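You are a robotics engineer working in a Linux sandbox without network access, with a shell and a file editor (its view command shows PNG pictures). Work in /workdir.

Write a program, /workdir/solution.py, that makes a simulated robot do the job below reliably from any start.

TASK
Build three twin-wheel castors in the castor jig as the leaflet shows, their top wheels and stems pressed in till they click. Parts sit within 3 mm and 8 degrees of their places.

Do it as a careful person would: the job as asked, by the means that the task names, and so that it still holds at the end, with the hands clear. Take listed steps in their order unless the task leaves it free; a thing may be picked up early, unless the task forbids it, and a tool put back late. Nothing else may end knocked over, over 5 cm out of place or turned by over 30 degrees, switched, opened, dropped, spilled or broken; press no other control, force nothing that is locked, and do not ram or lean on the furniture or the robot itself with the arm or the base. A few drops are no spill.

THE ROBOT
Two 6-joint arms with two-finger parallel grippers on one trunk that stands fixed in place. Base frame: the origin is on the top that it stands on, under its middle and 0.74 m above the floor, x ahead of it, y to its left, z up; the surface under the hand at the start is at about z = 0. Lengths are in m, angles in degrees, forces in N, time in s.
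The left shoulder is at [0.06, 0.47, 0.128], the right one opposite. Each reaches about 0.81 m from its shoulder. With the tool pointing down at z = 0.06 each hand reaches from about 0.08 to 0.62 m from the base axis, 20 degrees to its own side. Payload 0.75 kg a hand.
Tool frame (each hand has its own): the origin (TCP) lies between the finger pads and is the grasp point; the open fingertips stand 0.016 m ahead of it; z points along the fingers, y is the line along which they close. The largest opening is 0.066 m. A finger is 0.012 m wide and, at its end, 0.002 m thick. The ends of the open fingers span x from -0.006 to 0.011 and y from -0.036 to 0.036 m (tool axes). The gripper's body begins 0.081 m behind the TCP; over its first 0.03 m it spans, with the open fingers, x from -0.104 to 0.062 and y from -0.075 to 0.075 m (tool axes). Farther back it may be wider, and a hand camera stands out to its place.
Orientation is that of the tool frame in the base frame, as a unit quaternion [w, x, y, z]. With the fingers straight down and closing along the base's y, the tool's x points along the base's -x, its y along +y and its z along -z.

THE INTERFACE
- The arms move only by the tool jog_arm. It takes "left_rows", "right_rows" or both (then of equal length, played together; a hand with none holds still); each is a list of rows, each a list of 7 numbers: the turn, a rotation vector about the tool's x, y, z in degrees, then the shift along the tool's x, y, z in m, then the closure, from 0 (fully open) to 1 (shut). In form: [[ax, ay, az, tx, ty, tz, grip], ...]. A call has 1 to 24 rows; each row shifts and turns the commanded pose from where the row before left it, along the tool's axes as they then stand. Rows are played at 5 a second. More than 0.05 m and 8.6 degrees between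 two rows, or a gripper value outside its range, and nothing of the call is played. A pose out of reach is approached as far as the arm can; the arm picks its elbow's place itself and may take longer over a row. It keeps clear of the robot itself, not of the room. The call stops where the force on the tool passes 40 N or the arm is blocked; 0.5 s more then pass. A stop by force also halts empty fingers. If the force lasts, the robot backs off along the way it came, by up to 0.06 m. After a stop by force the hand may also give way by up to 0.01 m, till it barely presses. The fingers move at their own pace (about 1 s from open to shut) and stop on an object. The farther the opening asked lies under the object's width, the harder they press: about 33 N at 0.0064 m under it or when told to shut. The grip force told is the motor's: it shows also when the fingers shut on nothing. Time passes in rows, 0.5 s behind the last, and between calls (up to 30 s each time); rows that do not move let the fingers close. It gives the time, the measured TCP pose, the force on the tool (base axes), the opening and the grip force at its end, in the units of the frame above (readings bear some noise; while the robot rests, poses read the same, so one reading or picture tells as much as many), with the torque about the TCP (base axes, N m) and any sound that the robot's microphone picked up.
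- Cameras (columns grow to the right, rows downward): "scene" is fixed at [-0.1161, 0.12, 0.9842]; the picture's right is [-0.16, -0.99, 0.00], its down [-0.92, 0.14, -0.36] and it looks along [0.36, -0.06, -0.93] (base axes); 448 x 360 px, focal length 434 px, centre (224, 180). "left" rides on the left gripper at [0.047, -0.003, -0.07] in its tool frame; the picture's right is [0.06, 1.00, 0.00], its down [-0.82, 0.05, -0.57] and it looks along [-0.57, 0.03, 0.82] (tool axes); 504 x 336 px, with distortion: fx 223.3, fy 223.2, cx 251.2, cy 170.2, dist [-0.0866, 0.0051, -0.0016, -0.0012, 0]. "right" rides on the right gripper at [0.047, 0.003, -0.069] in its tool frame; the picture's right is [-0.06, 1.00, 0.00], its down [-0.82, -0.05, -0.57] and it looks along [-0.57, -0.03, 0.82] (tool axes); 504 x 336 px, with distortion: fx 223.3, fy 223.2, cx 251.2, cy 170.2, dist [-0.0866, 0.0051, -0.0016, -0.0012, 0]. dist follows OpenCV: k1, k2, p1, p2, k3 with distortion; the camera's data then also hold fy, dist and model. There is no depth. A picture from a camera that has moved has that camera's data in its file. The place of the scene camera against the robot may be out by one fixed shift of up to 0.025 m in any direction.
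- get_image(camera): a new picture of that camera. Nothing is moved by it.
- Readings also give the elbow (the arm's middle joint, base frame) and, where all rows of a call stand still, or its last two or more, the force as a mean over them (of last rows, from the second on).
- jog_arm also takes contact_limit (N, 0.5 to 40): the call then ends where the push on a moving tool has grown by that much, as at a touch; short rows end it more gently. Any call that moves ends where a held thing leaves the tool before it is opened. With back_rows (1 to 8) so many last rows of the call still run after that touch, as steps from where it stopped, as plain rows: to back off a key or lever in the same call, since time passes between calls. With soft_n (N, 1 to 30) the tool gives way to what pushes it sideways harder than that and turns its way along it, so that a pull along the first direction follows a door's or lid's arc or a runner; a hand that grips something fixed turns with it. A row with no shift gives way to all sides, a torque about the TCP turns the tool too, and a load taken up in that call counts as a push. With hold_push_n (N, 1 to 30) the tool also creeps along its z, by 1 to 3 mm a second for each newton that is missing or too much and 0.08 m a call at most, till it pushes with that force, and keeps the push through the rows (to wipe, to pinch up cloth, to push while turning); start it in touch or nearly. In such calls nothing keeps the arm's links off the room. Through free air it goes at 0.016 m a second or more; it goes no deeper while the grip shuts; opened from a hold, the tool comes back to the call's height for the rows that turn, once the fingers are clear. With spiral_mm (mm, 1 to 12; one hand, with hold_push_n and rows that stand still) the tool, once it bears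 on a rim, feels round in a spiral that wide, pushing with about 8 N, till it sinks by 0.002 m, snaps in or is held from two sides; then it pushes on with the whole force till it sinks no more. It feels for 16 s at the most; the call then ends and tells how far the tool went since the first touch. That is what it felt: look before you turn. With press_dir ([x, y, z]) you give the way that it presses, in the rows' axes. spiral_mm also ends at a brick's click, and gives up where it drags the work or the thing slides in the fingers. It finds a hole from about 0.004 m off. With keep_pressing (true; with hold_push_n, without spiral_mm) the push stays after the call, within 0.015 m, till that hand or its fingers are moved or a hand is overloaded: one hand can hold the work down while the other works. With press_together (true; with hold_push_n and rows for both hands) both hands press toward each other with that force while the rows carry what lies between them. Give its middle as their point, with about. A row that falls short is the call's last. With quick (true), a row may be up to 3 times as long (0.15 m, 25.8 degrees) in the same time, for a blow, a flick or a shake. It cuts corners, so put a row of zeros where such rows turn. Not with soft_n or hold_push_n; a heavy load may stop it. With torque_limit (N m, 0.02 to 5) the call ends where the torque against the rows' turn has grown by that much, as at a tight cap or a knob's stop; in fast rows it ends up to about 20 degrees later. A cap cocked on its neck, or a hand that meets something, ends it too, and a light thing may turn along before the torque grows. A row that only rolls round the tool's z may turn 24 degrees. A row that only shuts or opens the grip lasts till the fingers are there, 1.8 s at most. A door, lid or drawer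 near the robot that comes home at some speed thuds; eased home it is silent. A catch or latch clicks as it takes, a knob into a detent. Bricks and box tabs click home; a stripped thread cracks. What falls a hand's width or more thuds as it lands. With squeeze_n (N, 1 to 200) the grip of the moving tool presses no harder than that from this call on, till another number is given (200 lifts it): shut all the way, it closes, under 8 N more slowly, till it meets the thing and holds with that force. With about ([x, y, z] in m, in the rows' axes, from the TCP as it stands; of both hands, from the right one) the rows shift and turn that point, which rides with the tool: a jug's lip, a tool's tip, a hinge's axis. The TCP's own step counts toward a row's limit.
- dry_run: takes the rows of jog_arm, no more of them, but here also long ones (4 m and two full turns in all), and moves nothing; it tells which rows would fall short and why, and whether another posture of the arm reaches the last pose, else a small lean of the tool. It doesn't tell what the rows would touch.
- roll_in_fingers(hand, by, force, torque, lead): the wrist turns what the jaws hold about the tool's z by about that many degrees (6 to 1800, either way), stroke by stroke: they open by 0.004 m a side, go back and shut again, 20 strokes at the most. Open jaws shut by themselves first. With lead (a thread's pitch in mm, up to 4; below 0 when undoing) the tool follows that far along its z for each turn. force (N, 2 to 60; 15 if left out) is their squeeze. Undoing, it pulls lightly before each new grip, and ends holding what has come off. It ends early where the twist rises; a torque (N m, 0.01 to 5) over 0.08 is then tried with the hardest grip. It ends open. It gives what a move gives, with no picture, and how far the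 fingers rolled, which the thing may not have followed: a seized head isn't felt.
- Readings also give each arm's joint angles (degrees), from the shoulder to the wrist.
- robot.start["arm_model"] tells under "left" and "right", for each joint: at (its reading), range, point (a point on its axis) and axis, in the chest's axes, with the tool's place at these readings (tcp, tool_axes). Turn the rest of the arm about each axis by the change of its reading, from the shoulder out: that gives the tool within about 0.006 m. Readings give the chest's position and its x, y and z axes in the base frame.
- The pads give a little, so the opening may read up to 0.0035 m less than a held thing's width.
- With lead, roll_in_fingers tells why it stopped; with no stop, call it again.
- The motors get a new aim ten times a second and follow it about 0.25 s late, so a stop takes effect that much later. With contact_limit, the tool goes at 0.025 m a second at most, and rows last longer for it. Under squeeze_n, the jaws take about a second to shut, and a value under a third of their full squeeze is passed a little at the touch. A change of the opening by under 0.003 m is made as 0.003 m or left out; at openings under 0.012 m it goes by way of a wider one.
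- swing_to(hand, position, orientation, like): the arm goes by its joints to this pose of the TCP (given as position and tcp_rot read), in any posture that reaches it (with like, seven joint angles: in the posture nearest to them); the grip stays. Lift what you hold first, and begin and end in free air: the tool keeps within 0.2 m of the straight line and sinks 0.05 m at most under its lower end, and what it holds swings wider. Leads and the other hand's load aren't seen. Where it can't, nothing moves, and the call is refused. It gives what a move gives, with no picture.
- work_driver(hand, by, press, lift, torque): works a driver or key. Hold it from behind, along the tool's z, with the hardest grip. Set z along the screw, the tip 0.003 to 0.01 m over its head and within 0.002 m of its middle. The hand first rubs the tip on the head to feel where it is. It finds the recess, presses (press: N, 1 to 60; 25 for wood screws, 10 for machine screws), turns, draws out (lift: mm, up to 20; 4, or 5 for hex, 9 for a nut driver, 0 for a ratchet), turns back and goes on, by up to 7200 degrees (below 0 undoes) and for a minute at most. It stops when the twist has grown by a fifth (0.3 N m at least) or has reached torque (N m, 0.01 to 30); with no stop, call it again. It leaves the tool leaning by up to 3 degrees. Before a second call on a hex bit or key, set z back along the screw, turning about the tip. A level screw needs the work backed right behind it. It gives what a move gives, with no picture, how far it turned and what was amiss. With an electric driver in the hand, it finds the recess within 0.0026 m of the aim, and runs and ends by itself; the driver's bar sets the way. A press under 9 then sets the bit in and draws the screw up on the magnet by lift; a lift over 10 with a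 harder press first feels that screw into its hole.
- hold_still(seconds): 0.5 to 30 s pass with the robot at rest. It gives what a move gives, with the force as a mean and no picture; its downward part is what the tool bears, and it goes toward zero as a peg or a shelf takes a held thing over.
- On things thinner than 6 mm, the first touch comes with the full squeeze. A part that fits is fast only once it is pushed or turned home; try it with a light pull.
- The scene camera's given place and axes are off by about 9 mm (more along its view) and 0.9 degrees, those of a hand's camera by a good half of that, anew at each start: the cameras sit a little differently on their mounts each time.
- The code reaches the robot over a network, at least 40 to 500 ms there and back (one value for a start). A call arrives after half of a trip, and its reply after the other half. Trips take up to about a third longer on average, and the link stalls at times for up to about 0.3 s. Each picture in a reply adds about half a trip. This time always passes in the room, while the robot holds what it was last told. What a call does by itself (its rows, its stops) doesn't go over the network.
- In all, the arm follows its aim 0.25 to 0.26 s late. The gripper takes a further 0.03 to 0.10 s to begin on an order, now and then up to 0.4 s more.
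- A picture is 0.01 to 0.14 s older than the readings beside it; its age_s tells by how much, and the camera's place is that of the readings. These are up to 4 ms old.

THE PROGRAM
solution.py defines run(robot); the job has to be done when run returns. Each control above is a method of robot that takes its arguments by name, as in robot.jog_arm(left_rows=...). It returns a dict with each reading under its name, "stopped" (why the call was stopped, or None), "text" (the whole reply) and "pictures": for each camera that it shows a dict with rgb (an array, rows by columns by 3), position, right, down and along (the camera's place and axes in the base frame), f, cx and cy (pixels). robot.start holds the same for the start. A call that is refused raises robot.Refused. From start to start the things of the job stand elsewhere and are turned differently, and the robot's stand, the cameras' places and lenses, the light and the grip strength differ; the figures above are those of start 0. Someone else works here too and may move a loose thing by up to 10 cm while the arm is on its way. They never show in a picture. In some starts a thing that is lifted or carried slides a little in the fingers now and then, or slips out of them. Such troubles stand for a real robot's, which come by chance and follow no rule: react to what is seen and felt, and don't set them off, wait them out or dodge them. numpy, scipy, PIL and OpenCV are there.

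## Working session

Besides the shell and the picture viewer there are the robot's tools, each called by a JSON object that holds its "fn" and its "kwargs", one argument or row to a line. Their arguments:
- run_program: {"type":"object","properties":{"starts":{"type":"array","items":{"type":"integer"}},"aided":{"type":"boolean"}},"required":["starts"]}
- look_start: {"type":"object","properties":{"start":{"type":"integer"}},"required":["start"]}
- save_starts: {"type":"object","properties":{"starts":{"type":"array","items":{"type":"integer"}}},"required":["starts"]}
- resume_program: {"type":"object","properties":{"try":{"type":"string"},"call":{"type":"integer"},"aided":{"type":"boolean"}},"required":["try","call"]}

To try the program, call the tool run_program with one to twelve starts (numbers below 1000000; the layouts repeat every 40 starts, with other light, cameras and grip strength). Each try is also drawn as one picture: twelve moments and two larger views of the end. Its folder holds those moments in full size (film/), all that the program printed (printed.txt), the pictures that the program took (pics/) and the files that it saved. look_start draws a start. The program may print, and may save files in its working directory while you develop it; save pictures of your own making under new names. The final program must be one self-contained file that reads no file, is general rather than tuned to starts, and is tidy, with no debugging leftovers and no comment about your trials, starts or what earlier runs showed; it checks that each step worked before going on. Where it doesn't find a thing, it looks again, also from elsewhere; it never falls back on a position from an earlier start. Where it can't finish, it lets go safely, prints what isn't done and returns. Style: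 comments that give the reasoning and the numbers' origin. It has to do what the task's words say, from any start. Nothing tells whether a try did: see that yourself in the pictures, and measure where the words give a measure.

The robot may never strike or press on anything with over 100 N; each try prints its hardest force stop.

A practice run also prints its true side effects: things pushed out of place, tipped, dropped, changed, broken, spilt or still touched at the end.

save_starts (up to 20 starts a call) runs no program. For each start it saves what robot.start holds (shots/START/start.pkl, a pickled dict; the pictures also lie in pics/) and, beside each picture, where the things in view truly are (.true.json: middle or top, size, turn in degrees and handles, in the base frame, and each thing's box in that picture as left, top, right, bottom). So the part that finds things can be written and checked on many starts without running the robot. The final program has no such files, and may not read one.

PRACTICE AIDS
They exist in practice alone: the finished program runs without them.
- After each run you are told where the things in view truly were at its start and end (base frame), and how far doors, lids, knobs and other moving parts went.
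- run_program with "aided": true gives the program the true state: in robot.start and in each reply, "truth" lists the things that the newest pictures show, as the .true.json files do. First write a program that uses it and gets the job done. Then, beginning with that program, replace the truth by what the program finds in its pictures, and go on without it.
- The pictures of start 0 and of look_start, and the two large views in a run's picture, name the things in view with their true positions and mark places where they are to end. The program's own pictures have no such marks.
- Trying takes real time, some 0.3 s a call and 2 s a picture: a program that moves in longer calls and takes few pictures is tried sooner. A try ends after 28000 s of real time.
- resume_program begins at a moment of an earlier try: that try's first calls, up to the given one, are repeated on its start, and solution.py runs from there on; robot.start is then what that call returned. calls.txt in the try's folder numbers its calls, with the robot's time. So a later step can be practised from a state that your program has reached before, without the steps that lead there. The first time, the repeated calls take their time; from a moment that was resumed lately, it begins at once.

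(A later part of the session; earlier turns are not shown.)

{"fn": "run_program", "kwargs": {
  "starts": [0,3,5,11]
}}

```text
start 0: the program ran to its end; ended at 134 s after 100 calls; force stops 0; side effects: none; picture: runs/006_start0/film.png
truly, at the start (base frame, m): axle wheel middle [0.135, 0.007, 0.021], turned -167.0 degrees; brass bush middle [0.218, -0.043, 0.008], turned 101.0 degrees; castor yoke middle [0.349, 0.171, 0.008], turned -78.0 degrees; axle wheel middle [0.373, 0.031, 0.021], turned -169.0 degrees; brass bush middle [0.14, 0.089, 0.008], turned 93.0 degrees; castor yoke middle [0.401, 0.266, 0.008], turned -125.0 degrees; axle wheel middle [0.245, 0.323, 0.021], turned 21.0 degrees; brass bush middle [0.217, 0.266, 0.008], turned 86.0 degrees; castor yoke middle [0.352, 0.425, 0.008], turned -111.0 degrees; snap wheel middle [0.374, -0.074, 0.008], turned 71.0 degrees; castor stem middle [0.237, -0.215, 0.021], turned -90.0 degrees; snap wheel middle [0.102, -0.23, 0.008], turned 166.0 degrees; castor stem middle [0.237, -0.261, 0.021], turned -90.0 degrees; snap wheel middle [0.351, -0.219, 0.008], turned -122.0 degrees; castor stem middle [0.237, -0.306, 0.021], turned -90.0 degrees; leaflet middle [0.586, 0.045, 0.133], turned -86.0 degrees
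truly, at the end (base frame, m): axle wheel middle [0.135, 0.007, 0.021], turned -167.0 degrees; brass bush middle [0.218, -0.043, 0.008], turned 101.0 degrees; castor yoke middle [0.349, 0.171, 0.008], turned -78.0 degrees; axle wheel middle [0.373, 0.031, 0.021], turned -169.0 degrees; brass bush middle [0.14, 0.089, 0.008], turned 93.0 degrees; castor yoke middle [0.401, 0.266, 0.008], turned -125.0 degrees; axle wheel middle [0.245, 0.323, 0.021], turned 21.0 degrees; brass bush middle [0.217, 0.266, 0.008], turned 86.0 degrees; castor yoke middle [0.352, 0.425, 0.008], turned -111.0 degrees; snap wheel middle [0.374, -0.074, 0.008], turned 71.0 degrees; castor stem middle [0.237, -0.215, 0.021], turned -90.0 degrees; snap wheel middle [0.102, -0.23, 0.008], turned 166.0 degrees; castor stem middle [0.237, -0.261, 0.021], turned -90.0 degrees; snap wheel middle [0.351, -0.219, 0.008], turned -122.0 degrees; castor stem middle [0.237, -0.306, 0.021], turned -90.0 degrees; leaflet middle [0.586, 0.045, 0.133], turned -86.0 degrees

start 3: the program ran to its end; ended at 143 s after 100 calls; force stops 0; side effects: none; picture: runs/006_start3/film.png
truly, at the start (base frame, m): axle wheel middle [0.551, 0.332, 0.021], turned -170.0 degrees; brass bush middle [0.219, 0.043, 0.008], turned 106.0 degrees; castor yoke middle [0.382, 0.185, 0.008], turned -113.0 degrees; axle wheel middle [0.449, -0.011, 0.021], turned -174.0 degrees; brass bush middle [0.302, 0.367, 0.008], turned 160.0 degrees; castor yoke middle [0.334, 0.308, 0.008], turned -91.0 degrees; axle wheel middle [0.516, 0.199, 0.021], turned -27.0 degrees; castor yoke middle [0.422, 0.353, 0.008], turned -119.0 degrees; snap wheel middle [0.131, -0.266, 0.008], turned -106.0 degrees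; castor stem middle [0.237, -0.215, 0.021], turned -90.0 degrees; snap wheel middle [0.149, 0.013, 0.008], turned -68.0 degrees; castor stem middle [0.237, -0.261, 0.021], turned -90.0 degrees; snap wheel middle [0.334, -0.416, 0.008], turned 118.0 degrees; castor stem middle [0.237, -0.306, 0.021], turned -90.0 degrees; leaflet middle [0.606, -0.077, 0.133], turned -92.0 degrees
truly, at the end (base frame, m): axle wheel middle [0.551, 0.332, 0.021], turned -170.0 degrees; castor yoke middle [0.382, 0.185, 0.008], turned -113.0 degrees; axle wheel middle [0.449, -0.011, 0.021], turned -174.0 degrees; brass bush middle [0.302, 0.367, 0.008], turned 160.0 degrees; castor yoke middle [0.334, 0.308, 0.008], turned -91.0 degrees; axle wheel middle [0.516, 0.199, 0.021], turned -27.0 degrees; castor yoke middle [0.422, 0.353, 0.008], turned -119.0 degrees; snap wheel middle [0.131, -0.266, 0.008], turned -106.0 degrees; castor stem middle [0.237, -0.215, 0.021], turned -90.0 degrees; snap wheel middle [0.149, 0.013, 0.008], turned -68.0 degrees; castor stem middle [0.237, -0.261, 0.021], turned -90.0 degrees; snap wheel middle [0.334, -0.416, 0.008], turned 118.0 degrees; castor stem middle [0.237, -0.306, 0.021], turned -90.0 degrees; leaflet middle [0.606, -0.077, 0.133], turned -92.0 degrees

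start 5: the program ran to its end; ended at 152 s after 100 calls; force stops 0; side effects: none; picture: runs/006_start5/film.png
truly, at the start (base frame, m): axle wheel middle [0.159, 0.217, 0.021], turned -28.0 degrees; brass bush middle [0.535, 0.293, 0.008], turned -56.0 degrees; castor yoke middle [0.268, 0.176, 0.008], turned -119.0 degrees; axle wheel middle [0.593, 0.186, 0.021], turned -66.0 degrees; brass bush middle [0.404, 0.387, 0.008], turned 83.0 degrees; castor yoke middle [0.367, 0.218, 0.008], turned -100.0 degrees; axle wheel middle [0.228, 0.087, 0.021], turned -116.0 degrees; castor yoke middle [0.331, 0.394, 0.008], turned -68.0 degrees; snap wheel middle [0.043, -0.177, 0.008], turned -141.0 degrees; castor stem middle [0.237, -0.215, 0.021], turned -90.0 degrees; snap wheel middle [0.243, -0.488, 0.008], turned 37.0 degrees; castor stem middle [0.237, -0.261, 0.021], turned -90.0 degrees; snap wheel middle [0.352, -0.178, 0.008], turned 61.0 degrees; castor stem middle [0.237, -0.306, 0.021], turned -90.0 degrees; leaflet middle [0.557, -0.082, 0.133], turned -96.0 degrees
truly, at the end (base frame, m): axle wheel middle [0.159, 0.217, 0.021], turned -28.0 degrees; brass bush middle [0.535, 0.293, 0.008], turned -56.0 degrees; castor yoke middle [0.268, 0.176, 0.008], turned -119.0 degrees; axle wheel middle [0.593, 0.186, 0.021], turned -66.0 degrees; brass bush middle [0.404, 0.387, 0.008], turned 83.0 degrees; castor yoke middle [0.367, 0.218, 0.008], turned -100.0 degrees; axle wheel middle [0.228, 0.087, 0.021], turned -116.0 degrees; castor yoke middle [0.331, 0.394, 0.008], turned -68.0 degrees; snap wheel middle [0.043, -0.177, 0.008], turned -141.0 degrees; castor stem middle [0.237, -0.215, 0.021], turned -90.0 degrees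; snap wheel middle [0.243, -0.488, 0.008], turned 37.0 degrees; castor stem middle [0.237, -0.261, 0.021], turned -90.0 degrees; snap wheel middle [0.352, -0.178, 0.008], turned 61.0 degrees; castor stem middle [0.237, -0.306, 0.021], turned -90.0 degrees; leaflet middle [0.557, -0.082, 0.133], turned -96.0 degrees

start 11: the program ran to its end; ended at 137 s after 100 calls; force stops 0; side effects: none; picture: runs/006_start11/film.png
truly, at the start (base frame, m): axle wheel middle [0.195, 0.11, 0.021], turned -113.0 degrees; brass bush middle [0.402, 0.259, 0.008], turned -163.0 degrees; castor yoke middle [0.425, 0.314, 0.008], turned -99.0 degrees; axle wheel middle [0.428, 0.03, 0.021], turned -12.0 degrees; brass bush middle [0.377, 0.393, 0.008], turned -28.0 degrees; castor yoke middle [0.469, 0.408, 0.008], turned -66.0 degrees; axle wheel middle [0.033, 0.331, 0.021], turned -4.0 degrees; brass bush middle [0.385, 0.183, 0.008], turned -169.0 degrees; castor yoke middle [0.348, 0.488, 0.008], turned -57.0 degrees; snap wheel middle [0.13, -0.209, 0.008], turned 104.0 degrees; castor stem middle [0.237, -0.114, 0.021], turned -90.0 degrees; snap wheel middle [0.375, -0.074, 0.008], turned -111.0 degrees; castor stem middle [0.237, -0.161, 0.021], turned -90.0 degrees; snap wheel middle [0.36, -0.152, 0.008], turned -77.0 degrees; castor stem middle [0.237, -0.206, 0.021], turned -90.0 degrees; leaflet middle [0.594, 0.048, 0.133], turned -86.0 degrees
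truly, at the end (base frame, m): axle wheel middle [0.195, 0.11, 0.021], turned -113.0 degrees; brass bush middle [0.402, 0.259, 0.008], turned -163.0 degrees; castor yoke middle [0.425, 0.314, 0.008], turned -99.0 degrees; axle wheel middle [0.428, 0.03, 0.021], turned -12.0 degrees; brass bush middle [0.377, 0.393, 0.008], turned -28.0 degrees; castor yoke middle [0.469, 0.408, 0.008], turned -66.0 degrees; axle wheel middle [0.033, 0.331, 0.021], turned -4.0 degrees; brass bush middle [0.385, 0.183, 0.008], turned -169.0 degrees; castor yoke middle [0.348, 0.488, 0.008], turned -57.0 degrees; snap wheel middle [0.13, -0.209, 0.008], turned 104.0 degrees; castor stem middle [0.233, -0.115, 0.021], turned -91.0 degrees; snap wheel middle [0.375, -0.074, 0.008], turned -111.0 degrees; castor stem middle [0.237, -0.161, 0.021], turned -90.0 degrees; snap wheel middle [0.36, -0.152, 0.008], turned -77.0 degrees; castor stem middle [0.237, -0.206, 0.021], turned -90.0 degrees; leaflet middle [0.594, 0.048, 0.133], turned -86.0 degrees
```

```bash
cd /workdir; python3 -c "
from dev0 import *;import glob
for f in sorted(glob.glob('runs/*/m.pkl'))[1:]:
    M=pickle.load(open(f,'rb'));print(f)
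    for k in range(0,len(M),8):
        E=[np.degrees(m[3]-m[2]) for m in M[k:k+8]]
        print(M[k][0][0],np.degrees(M[k+1][2])[1:3].round(0),'sag',((E[1]+E[5])/2).round(2),'band',((E[5]-E[1])/2).round(2),'late',((E[7]-E[3])/2).round(2)[:3])
"
```

```text
runs/006_start0/m.pkl
l [-107.  121.] sag [-0.14  0.47  0.55  0.09 -0.17 -0.08] band [0.24 0.25 0.53 0.21 0.05 0.27] late [0.26 0.25 0.37]
l [-86. 112.] sag [ 0.05  0.8   0.44 -0.19 -0.02  0.21] band [0.46 0.58 0.31 0.1  0.29 0.49] late [0.37 0.56 0.18]
l [-84. 109.] sag [-0.1   0.72  0.54  0.02  0.18 -0.12] band [ 0.3   0.53  0.55  0.37 -0.03 -0.07] late [0.29 0.49 0.43]
l [-56.  71.] sag [-0.01  1.14  0.47 -0.05  0.04 -0.05] band [0.32 0.65 0.59 0.06 0.06 0.35] late [0.3  0.53 0.56]
l [-34.  34.] sag [ 0.07  1.22  0.8  -0.12 -0.18  0.1 ] band [0.07 0.98 0.27 0.09 0.16 0.19] late [0.07 0.85 0.2 ]
l [-31.  30.] sag [ 0.1   1.39  0.67 -0.24  0.13  0.15] band [0.16 1.   0.07 0.26 0.27 0.17] late [ 0.14  0.87 -0.01]
r [-107.  121.] sag [-0.12  0.1   0.76 -0.16  0.04 -0.16] band [0.09 0.12 0.45 0.19 0.39 0.12] late [ 0.1  -0.02  0.39]
r [-86. 112.] sag [ 0.07  0.5   0.43 -0.02  0.23 -0.  ] band [0.26 0.43 0.42 0.18 0.13 0.36] late [0.16 0.43 0.31]
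r [-84. 109.] sag [-0.21  0.53  0.69  0.07  0.11 -0.3 ] band [0.15 0.53 0.35 0.42 0.3  0.07] late [0.17 0.51 0.21]
r [-56.  71.] sag [-0.02  0.95  0.84 -0.05 -0.2  -0.  ] band [0.11 0.84 0.12 0.07 0.41 0.35] late [0.12 0.76 0.04]
r [-34.  34.] sag [-0.06  1.19  0.79 -0.09 -0.03 -0.35] band [ 0.12  0.54  0.87 -0.03 -0.11  0.5 ] late [0.08 0.51 0.68]
r [-31.  30.] sag [ 0.09  1.68  0.32  0.1   0.57 -0.11] band [ 0.09  0.74  0.42  0.08 -0.15  0.34] late [0.11 0.73 0.18]
runs/006_start11/m.pkl
l [-107.  121.] sag [ 0.    0.47  0.56  0.07 -0.05 -0.01] band [0.67 0.24 0.48 0.07 0.25 0.76] late [0.62 0.21 0.37]
l [-86. 112.] sag [ 0.13  0.73  0.57 -0.11 -0.13  0.18] band [0.18 0.65 0.34 0.17 0.15 0.25] late [0.09 0.6  0.24]
l [-84. 109.] sag [ 0.01  0.54  0.78 -0.21 -0.03  0.18] band [0.21 0.44 0.6  0.24 0.04 0.17] late [0.18 0.42 0.44]
l [-56.  71.] sag [-0.04  1.27  0.17 -0.14  0.22 -0.05] band [0.19 0.73 0.32 0.14 0.24 0.36] late [0.14 0.69 0.15]
l [-34.  34.] sag [ 0.01  1.61  0.25 -0.02  0.13 -0.12] band [0.05 0.64 0.85 0.19 0.08 0.34] late [0.05 0.41 0.91]
l [-31.  30.] sag [ 0.05  1.02  1.47  0.02 -0.3   0.14] band [ 0.18  1.15 -0.16  0.05  0.42  0.48] late [ 0.14  1.1  -0.37]
r [-107.  121.] sag [ 0.13  0.23  0.48 -0.1   0.26  0.08] band [0.44 0.4  0.54 0.13 0.07 0.48] late [0.33 0.43 0.41]
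r [-86. 112.] sag [ 0.19  0.71  0.31 -0.06  0.21  0.14] band [0.22 0.35 0.7  0.19 0.11 0.06] late [0.26 0.23 0.55]
r [-84. 109.] sag [-0.03  0.82  0.39  0.11  0.19 -0.04] band [0.35 0.56 0.54 0.1  0.06 0.25] late [0.25 0.51 0.33]
r [-56.  71.] sag [-0.09  0.95  0.88 -0.04 -0.32 -0.15] band [0.17 0.53 0.72 0.15 0.13 0.3 ] late [0.14 0.46 0.59]
r [-34.  34.] sag [-0.01  1.19  1.13 -0.14 -0.26 -0.04] band [0.12 0.96 0.17 0.17 0.22 0.34] late [ 0.09  0.97 -0.11]
r [-31.  30.] sag [ 0.19  1.3   0.81 -0.17 -0.07  0.15] band [ 0.19  0.64  0.83  0.14 -0.26  0.07] late [0.17 0.67 0.43]
runs/006_start3/m.pkl
l [-107.  121.] sag [ 0.56  0.04  0.82 -0.13  0.04  0.54] band [0.19 0.48 0.26 0.24 0.21 0.18] late [0.23 0.42 0.15]
l [-86. 112.] sag [0.02 0.45 0.64 0.06 0.02 0.02] band [0.48 0.48 0.49 0.1  0.03 0.56] late [0.4  0.46 0.32]
l [-84. 109.] sag [ 0.08  0.95  0.3  -0.    0.14  0.02] band [ 0.45  0.58  0.46 -0.09  0.21  0.64] late [0.37 0.48 0.34]
l [-56.  71.] sag [ 0.06  1.2   0.39 -0.12  0.16  0.12] band [ 0.3   0.81  0.12 -0.03  0.31  0.44] late [0.23 0.74 0.01]
l [-34.  34.] sag [-0.12  1.56  0.7   0.12  0.08 -0.13] band [ 0.07  0.39  0.86  0.16 -0.37  0.07] late [0.07 0.25 0.98]
l [-31.  30.] sag [-0.03  1.21  1.13 -0.05 -0.18 -0.12] band [ 0.23  1.03 -0.04  0.02  0.63  0.33] late [ 0.19  0.89 -0.14]
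r [-107.  121.] sag [-0.16  0.21  0.43 -0.02  0.16 -0.34] band [0.16 0.39 0.51 0.3  0.09 0.17] late [0.1  0.3  0.45]
r [-86. 112.] sag [-0.01  0.56  0.33 -0.16  0.25  0.01] band [ 0.27  0.47  0.58  0.2  -0.01  0.23] late [0.28 0.5  0.43]
r [-84. 109.] sag [0.02 0.49 0.46 0.06 0.41 0.05] band [ 0.49  0.44  0.47 -0.03  0.2   0.62] late [0.39 0.38 0.44]
r [-56.  71.] sag [ 0.04  0.92  0.67 -0.15 -0.13 -0.  ] band [0.38 0.56 0.51 0.07 0.09 0.54] late [0.39 0.51 0.34]
r [-34.  34.] sag [ 0.09  1.5   0.34 -0.13  0.13 -0.25] band [ 0.2   0.99  0.27  0.02 -0.    0.38] late [0.14 0.87 0.09]
r [-31.  30.] sag [ 0.12  1.64  0.24 -0.18  0.45  0.07] band [0.23 0.91 0.11 0.16 0.07 0.2 ] late [0.24 0.76 0.03]
runs/006_start5/m.pkl
l [-107.  121.] sag [-0.13  0.36  0.46  0.05  0.1  -0.19] band [0.3  0.33 0.52 0.07 0.19 0.33] late [0.27 0.31 0.41]
l [-86. 112.] sag [ 0.08  0.73  0.3  -0.07  0.03  0.11] band [0.16 0.39 0.53 0.29 0.27 0.18] late [0.13 0.27 0.44]
l [-84. 109.] sag [ 0.15  0.82  0.73 -0.04 -0.09  0.2 ] band [ 0.14  0.39  0.34  0.21  0.24 -0.02] late [0.06 0.32 0.22]
l [-56.  71.] sag [0.09 1.33 0.08 0.03 0.22 0.08] band [0.24 0.69 0.47 0.08 0.22 0.38] late [0.21 0.57 0.36]
l [-34.  34.] sag [-0.09  1.56  0.3   0.06  0.13  0.06] band [0.02 1.02 0.01 0.16 0.29 0.27] late [ 0.    0.89 -0.15]
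l [-31.  30.] sag [-0.07  1.51  0.6   0.03  0.21 -0.1 ] band [0.24 0.77 0.58 0.01 0.01 0.4 ] late [0.26 0.48 0.65]
r [-107.  121.] sag [ 0.04  0.52  0.45 -0.05  0.01 -0.03] band [0.24 0.3  0.48 0.32 0.14 0.08] late [0.22 0.26 0.37]
r [-86. 112.] sag [-0.14  0.6   0.66  0.23 -0.18 -0.24] band [0.49 0.37 0.46 0.18 0.14 0.5 ] late [0.36 0.37 0.29]
r [-84. 109.] sag [ 0.25  0.57  0.66 -0.14  0.15  0.44] band [ 0.16  0.51  0.48  0.35  0.03 -0.05] late [0.15 0.43 0.44]
r [-56.  71.] sag [-0.15  1.19  0.33 -0.    0.24 -0.1 ] band [0.13 0.89 0.08 0.15 0.41 0.3 ] late [0.13 0.73 0.1 ]
r [-34.  34.] sag [ 0.07  1.81 -0.36 -0.18  0.12 -0.09] band [ 0.11  0.4   0.89  0.13 -0.43  0.36] late [0.09 0.33 0.85]
r [-31.  30.] sag [ 0.05  1.16  1.26  0.07 -0.35  0.07] band [ 0.2   0.92  0.43  0.23 -0.01  0.28] late [0.22 0.95 0.08]
```

```bash
cd /workdir && ls && ls src runs && cat src/a_geometry.py src/b_shapes.py src/d_view.py
```

```text
ba.pkl
ba.py
ba2.pkl
cal0.py
cam0.py
dev0.py
grid.py
kin1.py
kin2.py
kin3.py
lay.py
mont.py
pics
plot.py
poses0.pkl
runs
shapes_dev.py
shots
solution.py
src
start0
v
runs:
002_start1
004_start0
005_start0
006_start0
006_start11
006_start3
006_start5

src:
a_geometry.py
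b_shapes.py
d_view.py
import itertools

import cv2
import numpy as np
from scipy.ndimage import gaussian_filter1d
from scipy.spatial import ConvexHull
from scipy.spatial.transform import Rotation

MM = 0.001
DEG = np.pi / 180
X, Y, Z = np.eye(3)


# ---------------------------------------------------------------------------------------------
# Poses are 4 x 4 matrices. A small change of a pose is (shift, rotation vector) in its own axes.
# ---------------------------------------------------------------------------------------------

def turn(vector):
    return cv2.Rodrigues(np.asarray(vector, float))[0]


def turn_vector(rotation):
    return Rotation.from_matrix(rotation).as_rotvec()


def pose(position=(0, 0, 0), rotation=np.eye(3)):
    matrix = np.eye(4)
    matrix[:3, :3], matrix[:3, 3] = rotation, position
    return matrix


def inverse(frame):
    return pose(-frame[:3, 3] @ frame[:3, :3], frame[:3, :3].T)


def apply(frame, points):
    return np.asarray(points) @ frame[:3, :3].T + frame[:3, 3]


def shifted(frame, shift):
    """The pose moved along the base's axes."""
    return pose(frame[:3, 3] + shift, frame[:3, :3])


def changed(frame, change):
    return frame @ pose(change[:3], turn(change[3:]))


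def change_between(first, second):
    step = inverse(first) @ second
    return np.r_[step[:3, 3], turn_vector(step[:3, :3])]


def unit(vectors):
    return vectors / (np.linalg.norm(vectors, axis=-1, keepdims=True) + 1e-12)


def heading(vector):
    return np.arctan2(vector[1], vector[0])


def wrapped(angle):
    return (angle + np.pi) % (2 * np.pi) - np.pi


def turn_onto(first, second):
    """The shortest rotation that takes one unit vector to another."""
    axis = np.cross(first, second)
    return turn(unit(axis) * np.arctan2(np.linalg.norm(axis), first @ second))


# ---------------------------------------------------------------------------------------------
# Shapes: the edges by which a thing is measured in a picture, and the solids by which it hides.
# ---------------------------------------------------------------------------------------------

# Each kind of edge is looked for in a mix of red, green and blue that is near zero on the
# material, lit or shaded, and rises on all that may lie behind it. EITHER may rise or fall.
BLUE, BRASS, DARK, PLATE, BRIGHT, EITHER = range(6)
COLOUR_MIX = np.array([[1, 0, -.5], [-.25, 0, 1], [.33, .33, .33], [1, 0, -1], [0, -.2, -.6], [.33, .33, .33]],
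                      np.float32)


class Shape:
    """Built from sizes in mm, kept in m."""

    def __init__(self):
        # A row of `edges`: point, tangent, the normals of the two faces that meet there,
        # the kind as an outline, the kind as a crease (-1: not used), the length it stands for.
        self.edges = np.zeros((0, 15))
        self.tubes = []
        self.solids = []
        self.corners = []

    def _add(self, points, tangents, face_a, face_b, outline, crease, length):
        columns = np.broadcast_arrays(points * MM, tangents, face_a, face_b, [outline, crease, length * MM])
        self.edges = np.vstack([self.edges, np.hstack(columns)])

    def line(self, start, end, face_a, face_b, count, outline=-1, crease=-1):
        start, end = np.array(start, float), np.array(end, float)
        along = (np.arange(count)[:, None] + .75) / (count + .5)
        self._add(start + along * (end - start), unit(end - start), face_a, face_b, outline, crease,
                  np.linalg.norm(end - start) / count)

    def circle(self, radius, z, slopes, count, outline=-1, crease=-1, centre=(0, 0)):
        """`slopes`: where the two faces look, in degrees (0 outward, 90 up, 180 inward)."""
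        out = self.spokes(count)
        faces = [out * np.cos(slope * DEG) + Z * np.sin(slope * DEG) for slope in slopes]
        self._add(out * radius + [*centre, z], np.cross(Z, out), *faces, outline, crease, 2 * np.pi * radius / count)

    def tube(self, radius, bottom, top, count, outline):
        """The side of a cylinder round the z axis; its outline depends on where it is seen from."""
        self.tubes.append((radius * MM, np.linspace(bottom, top, count) * MM, outline))

    def solid(self, corners):
        corners = np.array(corners, float) * MM
        self.corners.append(corners)
        self.solids.append(np.unique(ConvexHull(corners).equations.round(7), axis=0))

    def prism(self, polygon, bottom, top):
        self.solid([(x, y, z) for x, y in polygon for z in (bottom, top)])

    def cylinder(self, radius, bottom, top):
        self.prism(self.spokes(20)[:, :2] * radius, bottom, top)

    @staticmethod
    def spokes(count):
        angles = np.arange(count) * 2 * np.pi / count
        return np.stack([np.cos(angles), np.sin(angles), 0 * angles], 1)

    def edges_seen_from(self, eye):
        """Points, tangents, outward directions, kinds (-1: not to be seen) and lengths."""
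        points, tangents, face_a, face_b, rest = np.split(self.edges, 5, axis=1)
        sight = unit(eye - points)
        sees_a, sees_b = (sight * face_a).sum(1) > 0, (sight * face_b).sum(1) > 0
        kinds = np.where(sees_a & sees_b, rest[:, 1], np.where(sees_a | sees_b, rest[:, 0], -1))
        outward = np.where((sees_a & sees_b)[:, None], face_b - face_a, face_a + face_b)
        rows = [np.c_[points, tangents, outward, kinds, rest[:, 2]]]
        for radius, heights, kind in self.tubes:
            spread = np.arccos(min(1, radius / (np.hypot(*eye[:2]) + 1e-9)))
            for angle in heading(eye) + np.array([-spread, spread]):
                out = np.array([np.cos(angle), np.sin(angle), 0])
                rows.append([[*(out * radius + Z * z), *Z, *out, kind if spread > .3 else -1, heights[1] - heights[0]]
                             for z in heights])
        rows = np.vstack(rows)
        return rows[:, :3], rows[:, 3:6], rows[:, 6:9], rows[:, 9].astype(int), rows[:, 10]

    def hides(self, eye, points, margin):
        """Which lines of sight pass through a solid that is `margin` larger on all sides."""
        hidden = np.zeros(len(points), bool)
        for faces in self.solids:
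            at_eye = faces[:, :3] @ eye + faces[:, 3] - margin
            slope = (points - eye) @ faces[:, :3].T + 1e-12
            crossing = -at_eye / slope
            enters = np.where(slope < 0, crossing, 0).max(1)
            leaves = np.where(slope > 0, crossing, 1).min(1)
            hidden |= np.maximum(enters, 0) < np.minimum(leaves, 1)
        return hidden


# ---------------------------------------------------------------------------------------------
# Pictures
# ---------------------------------------------------------------------------------------------

class View:
    """A picture with its lens. Points are given in the camera's frame (right, down, along)."""

    def __init__(self, picture):
        self.rgb = np.asarray(picture["rgb"], np.float32)
        self.size = np.array(self.rgb.shape[1::-1])
        self.focal = np.array([picture["f"], picture.get("fy", picture["f"])])
        self.centre = np.array([picture["cx"], picture["cy"]])
        self.distortion = np.array(picture.get("dist", np.zeros(5)), float)
        axes = np.array([picture["right"], picture["down"], picture["along"]], float).T
        self.told_pose = pose(picture["position"], Rotation.from_matrix(axes).as_matrix())

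    def pixels(self, points):
        k1, k2, p1, p2, k3 = self.distortion
        flat = points[..., :2] / np.maximum(points[..., 2:], 1e-4)
        x, y = flat[..., 0], flat[..., 1]
        r2 = np.minimum(x * x + y * y, 4)  # beyond the picture's corners the polynomial means nothing
        radial = 1 + r2 * (k1 + r2 * (k2 + r2 * k3))
        skew = np.stack([2 * p1 * x * y + p2 * (r2 + 2 * x * x), p1 * (r2 + 2 * y * y) + 2 * p2 * x * y], -1)
        return (flat * radial[..., None] + skew * (r2 < 4)[..., None]) * self.focal + self.centre

    def rays(self, pixels):
        rays = np.concatenate([(pixels - self.centre) / self.focal, np.ones_like(pixels[..., :1])], -1)
        for _ in range(12):
            rays[..., :2] += (pixels - self.pixels(rays)) / self.focal
        return rays

    def contains(self, pixels, margin):
        return ((pixels > margin) & (pixels < self.size - 1 - margin)).all(-1)

    def colours(self, pixels):
        pixels = pixels.astype(np.float32)
        return cv2.remap(self.rgb, pixels[..., 0], pixels[..., 1], cv2.INTER_LINEAR, borderMode=cv2.BORDER_REPLICATE)

    def find_edges(self, pixels, normals, kinds, reach):
        """How far along each normal the nearest strong edge of its kind lies (px), and its strength."""
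        steps = np.arange(-reach - 2.5, reach + 2.6, .5)
        across = pixels[:, None] + steps[:, None] * normals[:, None]
        along = normals[:, None, ::-1] * [1, -1]
        profiles = sum(self.colours(across + side * along) for side in (-1, 0, 1)) / 3
        slope = gaussian_filter1d((profiles * COLOUR_MIX[kinds, None]).sum(2), 1.3, axis=1, order=1) * 2
        slope[kinds == EITHER] = abs(slope[kinds == EITHER])
        before, here, after, steps = slope[:, 4:-6], slope[:, 5:-5], slope[:, 6:-4], steps[5:-5]
        score = here * (here >= before) * (here > after) * np.exp(-.7 * (steps / reach) ** 2)
        best = np.arange(len(pixels)), score.argmax(1)
        bend = np.minimum(before[best] - 2 * here[best] + after[best], -1e-6)
        offset = steps[best[1]] + np.clip(.25 * (before[best] - after[best]) / bend, -.5, .5)
        return offset, np.where(score[best] > 0, here[best], 0)
```

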